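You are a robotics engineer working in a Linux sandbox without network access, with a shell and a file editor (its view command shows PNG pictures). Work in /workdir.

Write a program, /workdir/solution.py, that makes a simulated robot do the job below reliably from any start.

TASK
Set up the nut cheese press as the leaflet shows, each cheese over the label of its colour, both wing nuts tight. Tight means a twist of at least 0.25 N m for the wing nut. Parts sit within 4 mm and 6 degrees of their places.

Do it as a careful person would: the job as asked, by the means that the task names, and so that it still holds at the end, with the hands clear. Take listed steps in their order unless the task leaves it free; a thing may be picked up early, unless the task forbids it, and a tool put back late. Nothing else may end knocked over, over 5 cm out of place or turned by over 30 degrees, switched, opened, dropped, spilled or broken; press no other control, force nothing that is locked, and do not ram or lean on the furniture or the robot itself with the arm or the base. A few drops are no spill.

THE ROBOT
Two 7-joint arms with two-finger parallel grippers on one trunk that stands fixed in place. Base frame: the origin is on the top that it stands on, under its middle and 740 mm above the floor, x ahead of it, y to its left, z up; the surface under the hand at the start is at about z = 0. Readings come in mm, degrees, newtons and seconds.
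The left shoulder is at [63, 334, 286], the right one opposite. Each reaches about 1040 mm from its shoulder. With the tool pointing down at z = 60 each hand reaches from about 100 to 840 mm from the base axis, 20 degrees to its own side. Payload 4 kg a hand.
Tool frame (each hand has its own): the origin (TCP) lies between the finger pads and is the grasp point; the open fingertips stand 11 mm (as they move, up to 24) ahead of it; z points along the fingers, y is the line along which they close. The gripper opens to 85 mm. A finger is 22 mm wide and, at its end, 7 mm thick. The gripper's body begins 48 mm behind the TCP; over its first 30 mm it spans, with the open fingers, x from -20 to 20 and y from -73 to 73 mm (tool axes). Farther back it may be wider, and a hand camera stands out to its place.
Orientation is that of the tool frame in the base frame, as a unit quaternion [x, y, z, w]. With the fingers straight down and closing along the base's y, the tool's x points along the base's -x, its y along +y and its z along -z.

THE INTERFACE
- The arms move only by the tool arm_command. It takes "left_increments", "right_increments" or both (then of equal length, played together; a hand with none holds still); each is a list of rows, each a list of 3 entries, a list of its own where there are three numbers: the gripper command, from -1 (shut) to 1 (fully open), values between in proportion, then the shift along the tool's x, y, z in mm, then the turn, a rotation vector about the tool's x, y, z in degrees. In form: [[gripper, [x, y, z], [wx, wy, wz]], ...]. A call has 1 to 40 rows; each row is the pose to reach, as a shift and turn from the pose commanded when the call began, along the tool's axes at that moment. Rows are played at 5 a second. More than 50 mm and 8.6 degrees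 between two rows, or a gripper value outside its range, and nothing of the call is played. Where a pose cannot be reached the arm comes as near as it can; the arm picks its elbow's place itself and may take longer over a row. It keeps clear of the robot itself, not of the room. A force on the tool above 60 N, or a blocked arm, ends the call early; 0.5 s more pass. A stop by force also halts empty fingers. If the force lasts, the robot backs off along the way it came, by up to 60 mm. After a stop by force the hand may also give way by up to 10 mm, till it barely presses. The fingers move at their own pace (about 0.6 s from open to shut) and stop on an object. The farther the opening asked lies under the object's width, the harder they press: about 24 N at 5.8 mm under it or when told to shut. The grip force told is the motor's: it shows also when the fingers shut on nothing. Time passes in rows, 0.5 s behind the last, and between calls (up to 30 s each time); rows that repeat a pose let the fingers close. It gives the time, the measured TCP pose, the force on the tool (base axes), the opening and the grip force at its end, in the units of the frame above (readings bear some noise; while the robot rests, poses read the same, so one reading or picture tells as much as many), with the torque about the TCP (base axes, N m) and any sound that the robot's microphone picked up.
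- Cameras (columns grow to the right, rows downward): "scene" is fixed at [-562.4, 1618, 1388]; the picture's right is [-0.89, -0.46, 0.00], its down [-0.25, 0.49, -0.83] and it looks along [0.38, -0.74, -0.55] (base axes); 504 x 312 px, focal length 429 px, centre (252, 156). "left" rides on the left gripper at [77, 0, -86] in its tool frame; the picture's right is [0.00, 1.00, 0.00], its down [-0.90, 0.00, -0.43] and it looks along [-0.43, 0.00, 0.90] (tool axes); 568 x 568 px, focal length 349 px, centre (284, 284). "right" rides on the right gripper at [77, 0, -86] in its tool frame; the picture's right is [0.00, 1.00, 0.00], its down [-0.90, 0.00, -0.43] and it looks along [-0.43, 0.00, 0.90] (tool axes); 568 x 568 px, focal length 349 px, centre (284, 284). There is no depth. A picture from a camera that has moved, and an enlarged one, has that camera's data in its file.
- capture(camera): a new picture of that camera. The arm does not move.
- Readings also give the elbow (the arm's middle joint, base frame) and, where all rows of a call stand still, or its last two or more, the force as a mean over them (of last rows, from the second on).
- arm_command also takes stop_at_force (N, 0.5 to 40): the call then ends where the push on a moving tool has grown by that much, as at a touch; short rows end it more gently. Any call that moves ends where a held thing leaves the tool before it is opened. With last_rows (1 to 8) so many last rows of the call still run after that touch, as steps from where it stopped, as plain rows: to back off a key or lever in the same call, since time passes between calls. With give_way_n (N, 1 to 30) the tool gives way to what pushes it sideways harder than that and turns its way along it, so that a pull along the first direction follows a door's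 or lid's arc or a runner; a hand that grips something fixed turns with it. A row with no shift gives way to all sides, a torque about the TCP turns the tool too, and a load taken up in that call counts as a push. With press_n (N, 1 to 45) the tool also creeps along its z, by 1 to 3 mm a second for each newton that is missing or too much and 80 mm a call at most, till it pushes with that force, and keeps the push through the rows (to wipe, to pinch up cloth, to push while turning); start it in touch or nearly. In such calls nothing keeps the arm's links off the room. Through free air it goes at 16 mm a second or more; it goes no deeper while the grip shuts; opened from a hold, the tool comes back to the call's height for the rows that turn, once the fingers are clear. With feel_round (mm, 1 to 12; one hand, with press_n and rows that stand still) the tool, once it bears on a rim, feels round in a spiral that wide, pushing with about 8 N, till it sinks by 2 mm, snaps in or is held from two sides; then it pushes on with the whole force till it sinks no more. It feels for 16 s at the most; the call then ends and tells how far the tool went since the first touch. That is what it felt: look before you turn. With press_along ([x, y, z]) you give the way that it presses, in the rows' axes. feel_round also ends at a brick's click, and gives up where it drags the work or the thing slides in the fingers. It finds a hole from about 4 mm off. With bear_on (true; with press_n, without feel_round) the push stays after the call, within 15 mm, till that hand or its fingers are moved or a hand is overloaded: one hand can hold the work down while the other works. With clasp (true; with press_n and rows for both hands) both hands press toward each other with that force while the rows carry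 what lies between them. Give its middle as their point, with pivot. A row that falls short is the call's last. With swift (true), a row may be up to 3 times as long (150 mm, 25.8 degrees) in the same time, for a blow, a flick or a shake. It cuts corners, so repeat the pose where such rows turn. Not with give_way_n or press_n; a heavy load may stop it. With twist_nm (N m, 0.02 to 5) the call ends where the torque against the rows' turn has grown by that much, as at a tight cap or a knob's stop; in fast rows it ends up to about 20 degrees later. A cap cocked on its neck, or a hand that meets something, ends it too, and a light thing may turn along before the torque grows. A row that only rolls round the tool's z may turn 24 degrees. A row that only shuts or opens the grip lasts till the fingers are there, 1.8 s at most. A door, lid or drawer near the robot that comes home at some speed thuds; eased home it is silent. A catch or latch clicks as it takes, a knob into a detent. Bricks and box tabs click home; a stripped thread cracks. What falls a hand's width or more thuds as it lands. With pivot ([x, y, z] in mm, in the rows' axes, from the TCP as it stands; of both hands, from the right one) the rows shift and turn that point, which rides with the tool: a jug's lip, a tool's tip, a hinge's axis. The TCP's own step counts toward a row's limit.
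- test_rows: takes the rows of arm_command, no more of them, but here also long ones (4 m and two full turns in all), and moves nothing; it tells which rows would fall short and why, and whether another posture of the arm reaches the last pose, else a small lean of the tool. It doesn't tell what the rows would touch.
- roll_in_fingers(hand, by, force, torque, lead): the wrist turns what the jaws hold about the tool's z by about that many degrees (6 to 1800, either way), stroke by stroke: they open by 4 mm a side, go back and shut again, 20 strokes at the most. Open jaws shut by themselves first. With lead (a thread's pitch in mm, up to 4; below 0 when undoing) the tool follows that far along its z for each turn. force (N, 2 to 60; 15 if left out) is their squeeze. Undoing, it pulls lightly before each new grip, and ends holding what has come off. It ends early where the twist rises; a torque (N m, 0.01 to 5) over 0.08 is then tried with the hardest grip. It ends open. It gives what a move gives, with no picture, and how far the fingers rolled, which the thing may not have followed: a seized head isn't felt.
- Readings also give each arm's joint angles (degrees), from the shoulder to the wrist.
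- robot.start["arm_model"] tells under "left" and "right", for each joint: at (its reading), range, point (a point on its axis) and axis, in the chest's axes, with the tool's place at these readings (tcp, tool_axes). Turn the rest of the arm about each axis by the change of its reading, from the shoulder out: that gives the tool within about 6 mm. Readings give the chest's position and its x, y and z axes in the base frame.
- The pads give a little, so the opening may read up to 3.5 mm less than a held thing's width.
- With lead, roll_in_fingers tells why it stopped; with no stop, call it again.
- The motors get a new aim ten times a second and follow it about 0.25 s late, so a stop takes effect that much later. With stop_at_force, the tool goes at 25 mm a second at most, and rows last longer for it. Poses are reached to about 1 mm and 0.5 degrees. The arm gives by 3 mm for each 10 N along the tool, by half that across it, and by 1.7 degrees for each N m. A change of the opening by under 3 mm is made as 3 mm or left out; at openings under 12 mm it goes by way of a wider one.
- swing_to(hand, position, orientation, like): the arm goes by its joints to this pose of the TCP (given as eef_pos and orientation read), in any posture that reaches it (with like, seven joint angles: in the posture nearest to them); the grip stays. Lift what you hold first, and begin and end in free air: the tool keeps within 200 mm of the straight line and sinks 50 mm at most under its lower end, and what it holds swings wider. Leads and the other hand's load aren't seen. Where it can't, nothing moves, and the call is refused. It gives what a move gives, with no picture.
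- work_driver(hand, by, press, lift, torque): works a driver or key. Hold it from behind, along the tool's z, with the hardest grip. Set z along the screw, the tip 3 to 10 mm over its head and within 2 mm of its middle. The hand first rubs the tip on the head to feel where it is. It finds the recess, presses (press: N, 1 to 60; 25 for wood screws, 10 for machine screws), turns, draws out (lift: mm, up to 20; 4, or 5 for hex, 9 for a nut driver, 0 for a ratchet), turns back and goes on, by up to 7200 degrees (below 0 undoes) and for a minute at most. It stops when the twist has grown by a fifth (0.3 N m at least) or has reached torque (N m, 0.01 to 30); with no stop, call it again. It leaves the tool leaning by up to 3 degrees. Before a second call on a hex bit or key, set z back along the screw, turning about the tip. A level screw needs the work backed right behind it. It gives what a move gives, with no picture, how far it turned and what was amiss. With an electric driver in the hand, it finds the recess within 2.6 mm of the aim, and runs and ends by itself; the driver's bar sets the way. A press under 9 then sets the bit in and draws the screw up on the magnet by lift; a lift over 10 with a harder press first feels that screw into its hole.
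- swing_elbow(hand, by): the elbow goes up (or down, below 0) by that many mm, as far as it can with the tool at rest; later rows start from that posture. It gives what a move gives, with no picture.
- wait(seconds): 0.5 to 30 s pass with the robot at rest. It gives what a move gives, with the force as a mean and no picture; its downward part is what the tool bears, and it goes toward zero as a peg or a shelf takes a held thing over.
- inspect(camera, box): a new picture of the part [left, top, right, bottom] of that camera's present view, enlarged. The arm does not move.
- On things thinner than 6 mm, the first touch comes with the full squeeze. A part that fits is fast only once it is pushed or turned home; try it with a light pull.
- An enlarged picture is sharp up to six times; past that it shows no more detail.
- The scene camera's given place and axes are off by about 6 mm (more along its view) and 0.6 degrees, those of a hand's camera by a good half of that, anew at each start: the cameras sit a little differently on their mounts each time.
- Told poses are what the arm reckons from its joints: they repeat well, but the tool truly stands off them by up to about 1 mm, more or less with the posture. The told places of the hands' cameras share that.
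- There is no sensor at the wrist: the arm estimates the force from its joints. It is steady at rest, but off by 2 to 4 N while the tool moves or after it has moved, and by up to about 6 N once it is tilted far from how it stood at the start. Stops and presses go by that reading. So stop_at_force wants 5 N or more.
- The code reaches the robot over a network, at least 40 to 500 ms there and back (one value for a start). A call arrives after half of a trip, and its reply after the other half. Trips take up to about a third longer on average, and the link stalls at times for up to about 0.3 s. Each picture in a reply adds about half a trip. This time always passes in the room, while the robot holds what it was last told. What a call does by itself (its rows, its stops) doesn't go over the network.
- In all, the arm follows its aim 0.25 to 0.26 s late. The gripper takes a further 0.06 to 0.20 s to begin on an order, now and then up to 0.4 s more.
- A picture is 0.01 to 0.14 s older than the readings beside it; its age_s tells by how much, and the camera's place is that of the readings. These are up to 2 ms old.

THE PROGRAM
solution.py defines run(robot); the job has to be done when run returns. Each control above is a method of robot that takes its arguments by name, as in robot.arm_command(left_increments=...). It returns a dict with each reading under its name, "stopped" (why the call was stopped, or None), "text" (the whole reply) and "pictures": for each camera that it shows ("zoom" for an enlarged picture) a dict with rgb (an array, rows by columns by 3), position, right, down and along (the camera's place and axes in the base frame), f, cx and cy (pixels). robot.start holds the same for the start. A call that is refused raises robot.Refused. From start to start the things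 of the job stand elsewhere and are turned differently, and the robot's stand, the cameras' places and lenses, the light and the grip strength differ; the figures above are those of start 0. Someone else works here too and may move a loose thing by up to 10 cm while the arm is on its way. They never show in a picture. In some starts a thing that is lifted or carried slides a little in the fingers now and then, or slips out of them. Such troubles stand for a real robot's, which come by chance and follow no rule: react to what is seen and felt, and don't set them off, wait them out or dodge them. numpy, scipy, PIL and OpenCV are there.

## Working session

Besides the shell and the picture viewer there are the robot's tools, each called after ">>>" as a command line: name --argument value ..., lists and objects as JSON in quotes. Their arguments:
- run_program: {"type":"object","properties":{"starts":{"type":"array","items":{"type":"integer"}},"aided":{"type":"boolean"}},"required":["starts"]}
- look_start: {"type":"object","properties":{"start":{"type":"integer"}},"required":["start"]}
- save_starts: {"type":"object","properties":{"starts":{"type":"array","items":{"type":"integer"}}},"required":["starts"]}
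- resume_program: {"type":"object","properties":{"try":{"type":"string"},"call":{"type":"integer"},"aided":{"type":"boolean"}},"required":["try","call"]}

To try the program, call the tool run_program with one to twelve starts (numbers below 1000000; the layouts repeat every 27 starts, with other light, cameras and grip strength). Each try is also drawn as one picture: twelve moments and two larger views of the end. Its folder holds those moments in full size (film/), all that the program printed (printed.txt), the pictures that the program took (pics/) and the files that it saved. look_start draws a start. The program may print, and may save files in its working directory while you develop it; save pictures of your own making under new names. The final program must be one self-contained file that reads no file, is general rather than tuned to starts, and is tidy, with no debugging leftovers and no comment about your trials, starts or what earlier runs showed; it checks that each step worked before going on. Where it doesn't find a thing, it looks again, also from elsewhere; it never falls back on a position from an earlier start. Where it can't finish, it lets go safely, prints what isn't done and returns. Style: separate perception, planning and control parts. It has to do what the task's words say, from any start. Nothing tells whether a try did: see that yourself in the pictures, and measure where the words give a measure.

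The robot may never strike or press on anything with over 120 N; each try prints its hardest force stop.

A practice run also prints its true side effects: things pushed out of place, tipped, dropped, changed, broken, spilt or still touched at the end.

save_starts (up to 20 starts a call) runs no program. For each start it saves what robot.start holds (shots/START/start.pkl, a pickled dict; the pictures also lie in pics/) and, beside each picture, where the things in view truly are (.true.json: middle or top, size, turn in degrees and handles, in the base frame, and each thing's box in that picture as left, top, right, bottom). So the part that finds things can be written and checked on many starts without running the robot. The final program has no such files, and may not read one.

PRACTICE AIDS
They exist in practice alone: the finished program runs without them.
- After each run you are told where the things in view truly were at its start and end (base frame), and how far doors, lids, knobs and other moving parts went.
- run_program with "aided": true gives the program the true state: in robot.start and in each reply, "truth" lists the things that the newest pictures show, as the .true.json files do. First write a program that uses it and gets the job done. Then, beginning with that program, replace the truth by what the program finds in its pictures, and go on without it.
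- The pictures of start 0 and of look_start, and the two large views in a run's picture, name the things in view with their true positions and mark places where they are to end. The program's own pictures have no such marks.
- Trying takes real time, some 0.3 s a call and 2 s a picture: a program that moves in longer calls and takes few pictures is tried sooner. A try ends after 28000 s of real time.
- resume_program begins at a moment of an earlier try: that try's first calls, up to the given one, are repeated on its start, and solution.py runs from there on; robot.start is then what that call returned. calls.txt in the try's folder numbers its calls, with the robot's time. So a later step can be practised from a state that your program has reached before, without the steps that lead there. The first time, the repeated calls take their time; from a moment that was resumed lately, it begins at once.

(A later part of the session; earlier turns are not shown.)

```bash
cd /workdir; cat dev/src/3_perception.py dev/src/4_search.py | tail -c +29001; cat dev/src/5_planning.py
```

```text
pose)[:3, 3]
        log('check', part.name, seen.fit, off, lean_of(seen.pose), truth_gap(seen))  #DEV
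        return seen.fit > GOOD_FIT and np.hypot(*off[:2]) < 3.5 and abs(off[2]) < 2.8 and lean_of(seen.pose) < 5


# ====================================================================================== planning

SHOULDERS = {'left': np.array([60.0, 330.0, 286.0]), 'right': np.array([60.0, -330.0, 286.0])}
UPPER_ARM, FOREARM, WRIST = 420.0, 314.0, 309.5
DOWNWARD = rigid(turn=(0, 180, 0))
CLEARANCE = 17.0
MARGINS = (1.5, 4.5, 7.5, 13.5)

# How a part is held: its width there; the openings to come down with, to let go with and to ask for when
# squeezing; and, best first, the heights of the fingertips on it and the tool's offsets along it, pitches and rolls.
Grip = collections.namedtuple('Grip', 'width approach release squeeze tips offsets pitches rolls spin',
                              defaults=[(0,), 0])
PITCHES = (0, 6, -6, 12, -12, 18)
GRIPS = {
    PAN: Grip(76, 85, 85, 69, (5.5, 10), (0, 12, -12), PITCHES[:3]),
    PLATE: Grip(44.6, 56, 50, 40, (8.6,), (0,), (0,)),
    MOULD: Grip(53, 66, 60, 48, (20, 28), (0,), PITCHES),
    CHEESE: Grip(43.5, 58, 50, 40.3, (7.5, 12), (0,), PITCHES),
    PLUNGER: Grip(22, 36, 32, 17.5, (15.5, 20.5), (0,), PITCHES),
    BAR: Grip(32, 50, 44, 0, (2.5, 7), (0, 15, -15), (0,)),
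    SPRING: Grip(16.4, 30, 26, 12.5, (6, 14), (0,), PITCHES[:5]),
    NUT: Grip(17.6, 34, 52, 0, (2.2,), (0,), (0,)),
}


def tipped(part):
    return lean_of(part.pose) > 35


def makeshift_grip(part):
    """How to take a part that lies awkwardly.  One that has tipped over is taken at a slant, so that the wrist
    can stand it up."""
    grip = GRIPS[part.shape]
    if not tipped(part):
        if part.shape is PLATE:
            return Grip(54, 63, 63, 49, (2, 4), (0,), (0, 12, -12))
        opening = min(85, grip.width + 9)
        return grip._replace(approach=opening, release=opening, rolls=(0, 12, -12),
                             tips=(*grip.tips, part.shape.height - 5), pitches=(0, 12, -12, 24, -24))
    grip = grip._replace(offsets=(0, 3, -3), pitches=(45, -45, 33, -33, 57, -57))
    return grip._replace(width=41, approach=54, squeeze=36, tips=(4, 8), spin=90) if part.shape is NUT else grip


def hand_pose(stance):
    """The tool's pose for a stance: x, y, z, yaw, and the lean as a turn about x and y."""
    return rigid(stance[:3], (*stance[4:], 0)) @ rigid(turn=stance[3] * UP) @ DOWNWARD


def wrist_from_shoulder(pose, side):
    return pose[:3, 3] - WRIST * pose[:3, 2] - SHOULDERS[side]


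def stance_of(pose, side):
    """The stance for a pose, its yaw counted within the one turn that the last joint can make."""
    lean = unit(np.cross(pose[:3, 2], UP)) * (180 - lean_of(pose))
    yaw = bearing((rigid(turn=-lean) @ pose @ DOWNWARD)[:3, 0])
    azimuth = bearing(wrist_from_shoulder(pose, side))
    return np.array([*pose[:3, 3], azimuth + (yaw - azimuth) % 360, *lean[:2]])


def wrist_turn(pose, side):
    """The tool's yaw as the last joint sees it, from 0 to 360."""
    return stance_of(pose, side)[3] - bearing(wrist_from_shoulder(pose, side))


def within_reach(pose, side, spare=0):
    """Whether the arm reaches the pose with its elbow up and in front, and its wrist's joints well within range."""
    wrist = wrist_from_shoulder(pose, side)
    distance = np.linalg.norm(wrist)
    if not 260 + spare < distance < 715 - spare:
        return False
    elevation = (np.arcsin(wrist[2] / distance)
                 + np.arccos((UPPER_ARM ** 2 + distance ** 2 - FOREARM ** 2) / (2 * UPPER_ARM * distance)))
    elbow = UPPER_ARM * np.array([*np.cos(elevation) * unit(wrist[:2]), np.sin(elevation)])
    x, y, z = unit(wrist - elbow) @ pose[:3, :3]
    return (np.degrees(elevation) < 92 - spare and 12 < np.degrees(np.arccos(z)) < 114 - spare
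            and max(abs(bearing((x, y))), abs(wrist_turn(pose, side) - 180)) < 165 - 2 * spare)


def swivel_of(elbow, pose, side):
    """The angle by which the elbow stands out of the upright plane through shoulder and wrist."""
    axis = unit(wrist_from_shoulder(pose, side))
    across = unit(np.cross(UP, axis))
    elbow = elbow - SHOULDERS[side]
    return bearing((elbow @ np.cross(axis, across), elbow @ across))


@functools.lru_cache(maxsize=None)
def hand_points(opening):
    """The points of the hand's skin that can meet something from above."""
    points = hand_shape(opening).skin
    points = points[np.argsort(-points[:, 2])]
    _, lowest = np.unique(np.round(points / (3, 3, 12)), axis=0, return_index=True)
    return points[lowest]


def crowding(terrain, points):
    """A cost for coming straight down to the points: it grows as they near things, and is endless at a touch."""
    if terrain.rise(points, MARGINS[0]) > 0.5:
        return np.inf
    return sum(weight * np.clip(terrain.rise(points, margin), 0, 25)
               for margin, weight in zip(MARGINS[1:], (1.5, 0.6, 0.2)))


def holds(grip):
    """The ways to hold a part, as poses of the tool in the part's frame, each with its cost."""
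    for tips, offset, pitch, roll in grid(grip.tips, grip.offsets, grip.pitches, grip.rolls):
        place = rigid((offset, 0, tips + 11 * np.sin(np.radians(abs(pitch)))), (roll, pitch, 0))
        yield (rigid(turn=grip.spin * UP) @ place @ DOWNWARD @ rigid(-fingertip(grip.width) * UP),
               0.5 * (tips - grip.tips[0]) + 0.5 * abs(offset) + 0.15 * abs(abs(pitch) - grip.pitches[0]) + abs(roll))


def options(terrain, side, shape, pose, hold, openings):
    """The tool poses that give this hold on a part at this pose, as (cost, yaw, tool pose)."""
    points = np.vstack([hand_points(round(opening)) for opening in openings])
    tools = [pose @ rigid(turn=spin * UP) @ hold for spin in np.arange(0, 360, shape.symmetry or 15)]
    found = [(crowding(terrain, apply(tool, points)) + 0.1 * (180 - lean_of(tool)), stance_of(tool, side)[3], tool)
             for tool in tools
             if lean_of(tool) > 115 and within_reach(tool, side, 6) and within_reach(shifted(tool, 70 * UP), side, 6)]
    return [option for option in found if option[0] < np.inf]


def release_options(terrain, side, shape, grip, destination, hold):
    """As `options`, for letting go; it counts against a pose if the hand can come to it only from high above."""
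    def climb(tool):
        points = apply(tool, hand_points(round(grip.width))) + 20 * UP
        return min(max(0, *(terrain.rise(points + (way * x, 0, 0), 4.5) for x in (20, 40, 60))) for way in (1, -1))

    if shape is NUT and destination[2, 3] > BAR_SEAT:
        terrain = ROOM
    return [(cost + 0.15 * climb(tool), yaw, tool)
            for cost, yaw, tool in options(terrain, side, shape, destination, hold, (grip.width, grip.release))]


def plan_grasp(terrain, side, part, grip, destinations, yaw):
    """The tool pose at which to take the part so that it can be let go at one of the destinations, or None."""
    best = np.inf, None
    for hold, effort in sorted(holds(grip), key=lambda option: option[1]):
        if effort >= best[0]:
            break
        grasps = options(terrain, side, part.shape, part.pose, hold, (grip.width, grip.approach))
        releases = (release_options(terrain, side, part.shape, grip, destination, hold) for destination in destinations)
        for release_cost, release_yaw, _ in grasps and next(filter(None, releases), []):
            for cost, grasp_yaw, tool in grasps:
                total = effort + cost + release_cost + 0.02 * (abs(grasp_yaw - yaw) + abs(release_yaw - grasp_yaw))
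                if total < best[0]:
                    best = total, tool
    log('grasp', part.name, best[0], best[1] is not None and stance_of(best[1], side))  #DEV
    return best[1]


def plan_release(terrain, side, shape, grip, destination, hold, yaw):
    """The tool pose at which to let go of a part that is held in this way; None if there is none."""
    return min(release_options(terrain, side, shape, grip, destination, hold),
               key=lambda option: option[0] + 0.02 * abs(option[1] - yaw), default=[None])[-1]


def free_spots(terrain, part):
    """Some upright poses for the part on level places with room round them, the roomy and near ones first."""
    places = sorted(grid(np.arange(210, 500, 12), np.arange(-500, 420, 12)),
                    key=lambda place: np.linalg.norm(place - part.middle[:2]))
    outline, spots = apply(rigid(turn=90 * UP), part.shape.skin) * (1, 1, 0), []
    for margin, place in itertools.product((30, 13.5), places):
        points = outline + (*place, 0)
        floor = terrain.heights[terrain.cells(points)].min()
        if (len(spots) < 8 and floor <= TRAY_FLOOR and terrain.rise(points, margin) < floor + 0.5
                and all(np.linalg.norm(place - spot[:2, 3]) > 35 for spot in spots)):
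            spots.append(rigid((*place, floor), 90 * UP))
    return spots


def between(corners, shift, turn, ease=0):
    """Stances along the corners, at most `shift` and `turn` apart; with `ease` closer at the bends and ends."""
    corners = np.array(corners)
    steps = np.diff(corners, axis=0)
    turn /= 1 + np.abs(corners[:, 4:]).max() / 200
    lengths = np.maximum(np.linalg.norm(steps[:, :3], axis=1) / shift, np.linalg.norm(steps[:, 3:], axis=1) / turn)
    bends = np.linalg.norm(np.diff(np.pad(unit(steps[:, :3]), ((1, 1), (0, 0))), axis=0), axis=1)
    marks = np.concatenate([[0], np.cumsum(lengths + ease * (bends[:-1] + bends[1:]) / 2)])
    places = np.linspace(0, marks[-1], max(1, int(np.ceil(marks[-1]))) + 1)[1:]
    return np.column_stack([np.interp(places, marks, values) for values in corners.T])


def clear_heights(terrain, stances, points, lowest, narrows):
    """Heights at which the points pass over the terrain at each of the stances, with one hump at the most.

    The margin at the sides shrinks toward both ends, over as many stances as `narrows` says.
    """
    index = np.arange(len(stances))
    margins = np.array(MARGINS)[np.digitize(np.minimum(index, index[::-1]), (1, 2, narrows))]
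    heights = [stance[2] + CLEARANCE + terrain.rise(apply(hand_pose(stance), points), margin)
               for stance, margin in zip(stances, margins)]
    heights = np.maximum(heights, lowest)
    heights[[0, -1]] = np.maximum(heights, stances[:, 2])[[0, -1]]
    heights = (heights - 25 * np.maximum(np.abs(index - index[:, None]) - 1, 0)).max(1)
    return np.minimum(np.maximum.accumulate(heights), np.maximum.accumulate(heights[::-1])[::-1])


def detours(first, last):
    """Corners of ways from one stance to another: the straight one, and those by a lane nearer or farther out,
    on which the hand has done its turning when it leaves the lane."""
    yield np.array([first, last])
    if np.linalg.norm((last - first)[:2]) > 100:
        for x, *parts in grid(np.arange(200, 490, 40), (0, 0.25, 0.5), (0.55, 0.8, 1)):
            plan = np.array([first[:2], *[(x, first[1] + part * (last - first)[1]) for part in parts], last[:2]])
            done = np.concatenate([[0], np.cumsum(np.linalg.norm(np.diff(plan, axis=0), axis=1))])
            yield np.hstack([plan, first[2:] + np.outer(np.minimum(done / done[2], 1), (last - first)[2:])])


def plan_route(terrain, side, start, goal, points, loaded):
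    """Tool poses from start to goal, round or over what is in the way.  A load is kept low, in case it should fall.

    `points` are those of the hand and its load, in the tool frame.
    """
    first, last = stance_of(start, side), stance_of(goal, side)
    lowest = (min if loaded else max)(first[2], last[2])
    least, route, pace = np.inf, [], 45
    ways = list(detours(first, last)) if np.linalg.norm((last - first)[[0, 1, 3, 4, 5]]) > 5 else []
    for narrows, risk, step in ((3, 0, 45), (9, 100, 28))[:1 + loaded]:
        for corners in ways:
            cost = risk + np.linalg.norm(np.diff(corners[:, :2], axis=0), axis=1).sum()
            if cost + 20 > least:
                continue
            stances = np.vstack([first, between(corners * (1, 1, 0, 1, 1, 1), 12, 5)])
            stances[1:, 2], stances[-1, 2] = lowest, last[2]
            stances[:, 2] = clear_heights(terrain, stances, points, lowest, narrows)
            cost += 2 * (stances[:, 2].max() - lowest) + 0.2 * loaded * (stances[:, 2] - lowest).sum()
            if cost + 20 < least:
                cost += 300 * sum(not within_reach(hand_pose(stance), side) for stance in stances[::2])
            if cost + 20 < least:
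                least, route, pace = cost, stances, step
    path = [first]
    for stance in (*route, last):
        if np.abs(stance - path[-1]).max() > 0.1 or (stance is last and len(path) == 1):
            path += list(between([path[-1], stance], 15, 8))
    return [hand_pose(stance) for stance in between(path, pace, 8, ease=0.7)]


def viewpoints(terrain, side, point, height, yaw):
    """Two tool poses from which the camera looks down on the point from different sides."""
    poses = [hand_pose([*point[:2] - 25 * np.array([np.cos(np.radians(turn)), np.sin(np.radians(turn))]),
                        height, turn, 0, lean])
             for lean in (0, 12, -12) for turn in range(0, 360, 30)]
    poses = [shifted(pose, max(0, 20 + terrain.rise(apply(pose, hand_points(85)), 13.5)) * UP) for pose in poses]
    poses = [pose for pose in poses if within_reach(pose, side, 3)]
    chosen = []
    for away in (0, 120)[:len(poses)]:
        chosen.append(min(poses, key=lambda pose: abs(abs(stance_of(pose, side)[3] - yaw) - away)
                          - 2 * lean_of(pose) + pose[2, 3]))
        yaw = stance_of(chosen[-1], side)[3]
    return chosen
```

```bash
cd /workdir; cat dev/harness.py dev/tools.py dev/ev.py dev/ev2.py dev/build.py dev/ed.py; ls runs | tail -40
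```

```text
# ---------------------------------------------------------------- development harness
import pickle, time, traceback
np.set_printoptions(precision=2, suppress=True, linewidth=250)
_LOG = []; _CALLS = []; _T0 = time.time()
def _fmt(a):
    if isinstance(a, float): return '%.2f' % a
    if isinstance(a, (tuple, list)): return '(' + ' '.join(map(_fmt, a)) + ')'
    return str(a).replace('\n', '')
def log(*a):
    _LOG.append('#%d ' % len(_CALLS) + ' '.join(map(_fmt, a)))
    if ECHO: print(_LOG[-1])
ECHO = False
def log_move(arm, reply, n, guards):
    s = arm.side; p = np.array(reply[s + '_eef_pos'])
    pose = rigid(p, Rotation.from_quat(reply[s + '_orientation']).as_rotvec(degrees=True))
    log('   %s t=%.1f n=%d' % (s[0], reply['time_s'], n), stance_of(pose, s).round(1), 'e', p - arm.aim[:3, 3], turn_of(pose @ inverse(arm.aim)).round(1),
        'w', reply[s + '_grip_width'], reply[s + '_gripper_force'], 'F', np.array(reply[s + '_force']), 'Tz', reply[s + '_ft_torque'][2],
        'sw %.0f q7 %.0f' % (swivel_of(np.array(reply[s + '_elbow']), pose, s), reply[s + '_joint angles'][6]), ' '.join(guards),
        *[l for l in reply['text'].split('\n') if l and not l.startswith(('time', 'left', 'right', 'chest', 'truth'))])
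_TRUTH = []; _CAP = 1800
def truth_gap(thing):
    key = {'cheese': 'nut cheese', 'drip pan': 'pan'}.get(thing.name, thing.name)
    items = [t for t in _TRUTH if key in t['name']]
    if not items: return ''
    t = min(items, key=lambda t: np.linalg.norm(thing.middle - t['centre']))
    return '| err %s tilt %s' % ((thing.middle - t['centre']).round(1), t['tilt'])
_STATES = {}; _JOB = []
_job_init = Job.__init__
def _init(self, robot):
    _job_init(self, robot); _JOB[:] = [self]
Job.__init__ = _init
def _snapshot():
    job = _JOB[0]; sc = job.scene; names = {id(v): k for k, v in globals().items() if isinstance(v, Shape)}
    pack = lambda t: (t.name, names[id(t.shape)], t.pose.copy(), t.fit, t.tint)
    return dict(things=[pack(t) for t in sc.things], fixtures=[pack(t) for t in sc.fixtures], press=[sc.things.index(t) for t in sc.press], labels=job.labels,
                arms={a.side: dict(mount=a.mount, aim=a.aim, pose=a.pose, opening=a.opening, width=a.width, hold=a.hold, grip=a.grip and tuple(a.grip), load=sc.things.index(a.load) if a.load else None) for a in (job.left, job.right)})
class _Recorder:
    def __init__(self, robot): self.robot, self.start, self.Refused = robot, robot.start, robot.Refused
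    def __getattr__(self, name):
        def call(**kw):
            try: r = getattr(self.robot, name)(**kw)
            except self.Refused as e:
                _CALLS.append((name, kw, {'refused': str(e)})); raise
            if name == 'capture': _TRUTH[:] = r.get('truth') or []; _STATES[len(_CALLS) + 1] = _snapshot()
            keep = dict(r); keep['pictures'] = {k: {**v, 'rgb': cv2.imencode('.png', np.ascontiguousarray(v['rgb']))[1]} for k, v in (r.get('pictures') or {}).items()}
            _CALLS.append((name, kw, keep))
            if (r.get('time_s') or 0) > _CAP: raise RuntimeError('time cap')
            return r
        return call
_run = run
def run(robot):
    try: _run(_Recorder(robot))
    except Exception:
        log(traceback.format_exc()); print(traceback.format_exc()[-600:])
    log('real %.0f s' % (time.time() - _T0))
    open('log.txt', 'w').write('\n'.join(_LOG) + '\n')
    pickle.dump(({k: v for k, v in robot.start.items() if k != 'pictures'}, _CALLS), open('calls.pkl', 'wb'))
    pickle.dump(_STATES, open('states.pkl', 'wb'))
import glob, pickle, sys, numpy as np, cv2, os
from scipy.spatial.transform import Rotation as Rot
sys.path.insert(0,'/workdir/dev')
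import build
from press import *
import press
from mont import mont
np.set_printoptions(precision=2,suppress=True,linewidth=200)
def toolpose(rep,side):
    T=np.eye(4); T[:3,:3]=Rot.from_quat(rep[side+'_orientation']).as_matrix(); T[:3,3]=rep[side+'_eef_pos']; return T
def side_of(pic,rep): return min(('left','right'),key=lambda s:np.linalg.norm(np.array(rep[s+'_eef_pos'])-pic['position']))
def load(path,mounts=None):
    out={}
    for n,pic,rep in pickle.load(open(path,'rb')):
        s=side_of(pic,rep); v=View(pic,toolpose(rep,s),rep[s+'_grip_width'],mounts[s] if mounts else np.eye(4)); v.side=s; v.rep=rep; out[n]=v
    return out
def draw(view,things,others=(),scale=2,crop=None,hand=False,size=None):
    im=view.rgb.astype(np.uint8); o=np.zeros(2)
    if crop is not None:
        u=view.project(np.asarray(crop[0],float)); h=int(crop[1]/view.pixel_size(crop[0])*view.focal/view.focal); o=np.round(u-h); 
        im=cv2.getRectSubPix(im,(2*h,2*h),tuple((o+h-.5).tolist())); scale=(size or 600)/(2*h)
    im=cv2.resize(im,None,fx=scale,fy=scale,interpolation=cv2.INTER_CUBIC)
    for t in things:
        P,_=visible_edges(t,view,[x for x in list(things)+list(others) if x is not t])
        for u in (view.project(apply(t.pose,P))-o)*scale-.5: cv2.circle(im,tuple(np.round(u*16).astype(int).tolist()),16,(0,255,0) if t.shape.colour!='cheese' else (255,0,255),-1,cv2.LINE_AA,4)
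    if hand:
        for s in view.hand.shape.solids:
            L=apply(view.to_camera,apply(view.hand.pose,s.skin(4))); L=L[L[:,2]>20]
            if len(L)>2: cv2.polylines(im,[cv2.convexHull(((view.to_pixels(L)-o)*scale).astype(np.int32))],True,(255,255,0),1)
    return im
M15={'left':rigid([-0.51,-1.15,0.4],[0.04,-0.32,0.1]),'right':rigid([-0.52,-0.31,5.18],[-0.06,0.23,-0.11])}
KIND={'slab':SLAB,'pan':PAN,'plate':PLATE,'mould':MOULD,'nut cheese':CHEESE,'plunger':PLUNGER,'bar':BAR,'spring':SPRING}
def true_things(truth):
    out=[]
    for t in truth:
        sh=[v for k,v in KIND.items() if k in t['name']]
        if not sh: continue
        z=t['foot_top_z'][0]
        th=Thing(t['name'],sh[0],rigid((*t['centre'][:2],z),(0,0,t['yaw']))); th.true=t; out.append(th)
    return out
MF=(1.5,1.5,4,.3,.3,.3)
import re
class Run:
    """A recorded try: views by call number."""
    def __init__(s,name):
        s.dir='/workdir/runs/'+name; s.start,s.calls=pickle.load(open(s.dir+'/calls.pkl','rb')); s.log=open(s.dir+'/log.txt').read().split('\n')
        s.mounts={}
        for side,l in zip(('left','right'),[l for l in s.log if ' mount ' in l]):
            a=re.findall(r'\[([^\]]*)\]',l); s.mounts[side]=rigid(*[np.array(x.split(),float) for x in a[:2]])
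    def state(s,n):
        for k in range(n-1,-1,-1):
            if 'left_eef_pos' in s.calls[k][2]: return s.calls[k][2]
        return s.start
    def view(s,n):
        name,kw,r=s.calls[n-1]; side=kw['camera']; p=dict(r['pictures'][side]); p['rgb']=cv2.imdecode(p['rgb'],1); st=s.state(n)
        v=View(p,toolpose(st,side),st[side+'_grip_width'],s.mounts.get(side,np.eye(4))); v.side=side; v.truth=r.get('truth'); return v
    def looks(s): return [k+1 for k,c in enumerate(s.calls) if c[0]=='capture']
def _scene(s,n):
    if not hasattr(s,'states'): s.states=pickle.load(open(s.dir+'/states.pkl','rb'))
    st=s.states[n]; sc=Scene()
    def un(p):
        t=Thing(p[0],getattr(press,p[1]),p[2].copy()); t.fit,t.tint=p[3:]; return t
    sc.things=[un(p) for p in st['things']]; sc.fixtures=[un(p) for p in st['fixtures']]; sc.press=[sc.things[k] for k in st['press']]
    sc.arms=st['arms']; sc.labels=st['labels']
    sc.load=next((sc.things[a['load']] for a in st['arms'].values() if a['load'] is not None),None)
    return sc
Run.scene=_scene
import sys,glob,pickle,re,numpy as np
np.set_printoptions(precision=1,suppress=True,linewidth=250)
for d in sorted(glob.glob('/workdir/runs/%s*'%sys.argv[1])):
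    st,calls=pickle.load(open(d+'/calls.pkl','rb')); log=open(d+'/log.txt').read().split('\n')
    steps=[(int(l.split()[0][1:]),l.split('===== ')[1]) for l in log if '=====' in l]
    hist=[];last={}
    for n,c in enumerate(calls):
        if c[0]!='capture' or not c[2].get('truth'): continue
        T=c[2]['truth']; s=[t for t in T if t['name']=='press slab']
        if not s: continue
        s=s[0]; key=(*s['centre'][:2],s['yaw'])
        if not hist or hist[-1][1]!=key: hist.append((n+1,key))
        a=np.radians(s['yaw']); u=np.array([np.cos(a),np.sin(a)]); v=np.array([-u[1],u[0]])
        for t in T:
            q=np.array(t['centre'][:2])-s['centre'][:2]; x,y=q@u,q@v
            if abs(y)>12 or abs(x)>130 or t is s: continue
            slots=[-116,116] if ('spring' in t['name'] or 'wing' in t['name']) else [0] if ('bar' in t['name'] or 'pan' in t['name']) else [-65.5,0,65.5]
            k=int(np.argmin([abs(x-z) for z in slots])); last[(t['name'],k)]=(x-slots[k],y,t['centre'][2],t['tilt'],n)
    def step(n): return ([s for k,s in steps if k<n] or ['-'])[-1][:5]
    print(d[-12:],'slab',' '.join('#%d%s(%d,%d,%d)'%(n,step(n),*k) for n,k in hist))
    out=[]
    for kind in ('pan','plate','mould','nut cheese','plunger','bar','spring','wing'):
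        items=[v for (nm,k),v in last.items() if kind in nm]
        if items: out.append('%s[%d] %.1f t%d'%(kind[-6:],len(items),max(np.hypot(v[0],v[1]) for v in items),max(v[3] for v in items)))
    print('    ',' | '.join(out), [nm.split()[0] for (nm,k) in sorted(last,key=lambda z:z[1]) if 'nut cheese' in nm], [int(v[2]) for (nm,k),v in last.items() if 'nut cheese' in nm or 'plunger' in nm])
    lab=[l for l in log if ' labels ' in l][0]; L=np.array(re.findall(r'-?\d\.\d*',lab)[:6],float).reshape(3,2)
    names=['herb' if a<-0.06 else 'plain' if b<0.3 else 'paprika' for a,b in L]
    print('     labels',names)
import sys,glob,pickle,re,numpy as np
np.set_printoptions(precision=2,suppress=True,linewidth=250)
import collections
first=collections.defaultdict(list); end=collections.defaultdict(list); rel=collections.defaultdict(list)
for d in sorted(sum([glob.glob('/workdir/runs/%s*'%a) for a in sys.argv[1:]],[])):
    st,calls=pickle.load(open(d+'/calls.pkl','rb')); log=open(d+'/log.txt').read().split('\n')
    checks={int(l.split()[0][1:]) for l in log if ' check ' in l}
    F={};E={}
    for n,c in enumerate(calls):
        if c[0]!='capture' or not c[2].get('truth'): continue
        T=c[2]['truth']; s=[t for t in T if t['name']=='press slab']
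        if not s: continue
        s=s[0]; a=np.radians(s['yaw']); u=np.array([np.cos(a),np.sin(a)]); v=np.array([-u[1],u[0]])
        for t in T:
            q=np.array(t['centre'][:2])-s['centre'][:2]; x,y=q@u,q@v
            kind=[k for k in ('pan','plate','mould','nut cheese','plunger') if k in t['name']]
            if not kind or abs(y)>8 or abs(x)>80: continue
            kind=kind[0]
            if abs(t['centre'][2]-{'pan':28,'plate':30,'mould':55,'nut cheese':49,'plunger':81}[kind])>1.5: continue
            slots=[0] if kind=='pan' else [-65.5,0,65.5]
            k=int(np.argmin([abs(x-z) for z in slots])); off=q-slots[k]*u
            if kind=='pan': k=1
            F.setdefault((kind,k),off); E[kind,k]=off
    for key in F: first[key].append(F[key]); end[key].append(E[key])
    for (kind,k) in F:
        par={'mould':'plate','nut cheese':'mould','plunger':'mould'}.get(kind)
        if par and (par,k) in F: rel[kind,k].append(F[kind,k]-F[par,k])
for kind in ('pan','plate','mould','nut cheese','plunger'):
    for k in range(3):
        key=(kind,k)
        if key in first: print(kind,k,len(first[key]),'first',np.mean(first[key],0),np.std(first[key],0),'end',np.mean(end[key],0),np.std(end[key],0),'max %.1f'%np.linalg.norm(end[key],axis=1).max(),*(('rel',np.mean(rel[key],0),np.abs(rel[key]).max(0)) if key in rel else ()))
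import glob,sys
src=''.join(open(f).read() for f in sorted(glob.glob('/workdir/dev/src/[0-9]*.py')))
dev=src+open('/workdir/dev/harness.py').read()
open('/workdir/dev/press.py','w').write(dev)
final=''.join(l for l in src.splitlines(True) if not l.rstrip().endswith('#DEV'))
open('/workdir/dev/final.py','w').write(final)
if len(sys.argv)>1 and sys.argv[0].endswith('build.py'):
    open('/workdir/solution.py','w').write(final if sys.argv[1]=='final' else dev+''.join(open(f).read() for f in sys.argv[2:]))
import glob
def sub(n,a,b,cnt=1):
    path=glob.glob('/workdir/dev/src/%s_*.py'%n)[0]
    s=open(path).read(); assert a in s,(path,a); open(path,'w').write(s.replace(a,b,cnt))
def cut(n,a,b,new):
    path=glob.glob('/workdir/dev/src/%s_*.py'%n)[0]
    s=open(path).read(); i=s.index(a); j=s.index(b,i) if b else len(s); open(path,'w').write(s[:i]+new+s[j:])
009_start15
009_start3
009_start5
009_start9
010_start0
010_start10
010_start15
010_start16
010_start17
010_start3
010_start5
010_start9
011_start0
011_start15
011_start18
011_start19
011_start20
011_start24
011_start25
011_start9
012_start13
012_start19
012_start20
012_start21
012_start22
012_start23
012_start25
012_start26
013_start27
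013_start28
013_start29
013_start30
013_start31
013_start32
013_start33
013_start34
013_start35
013_start36
013_start37
013_start38
```

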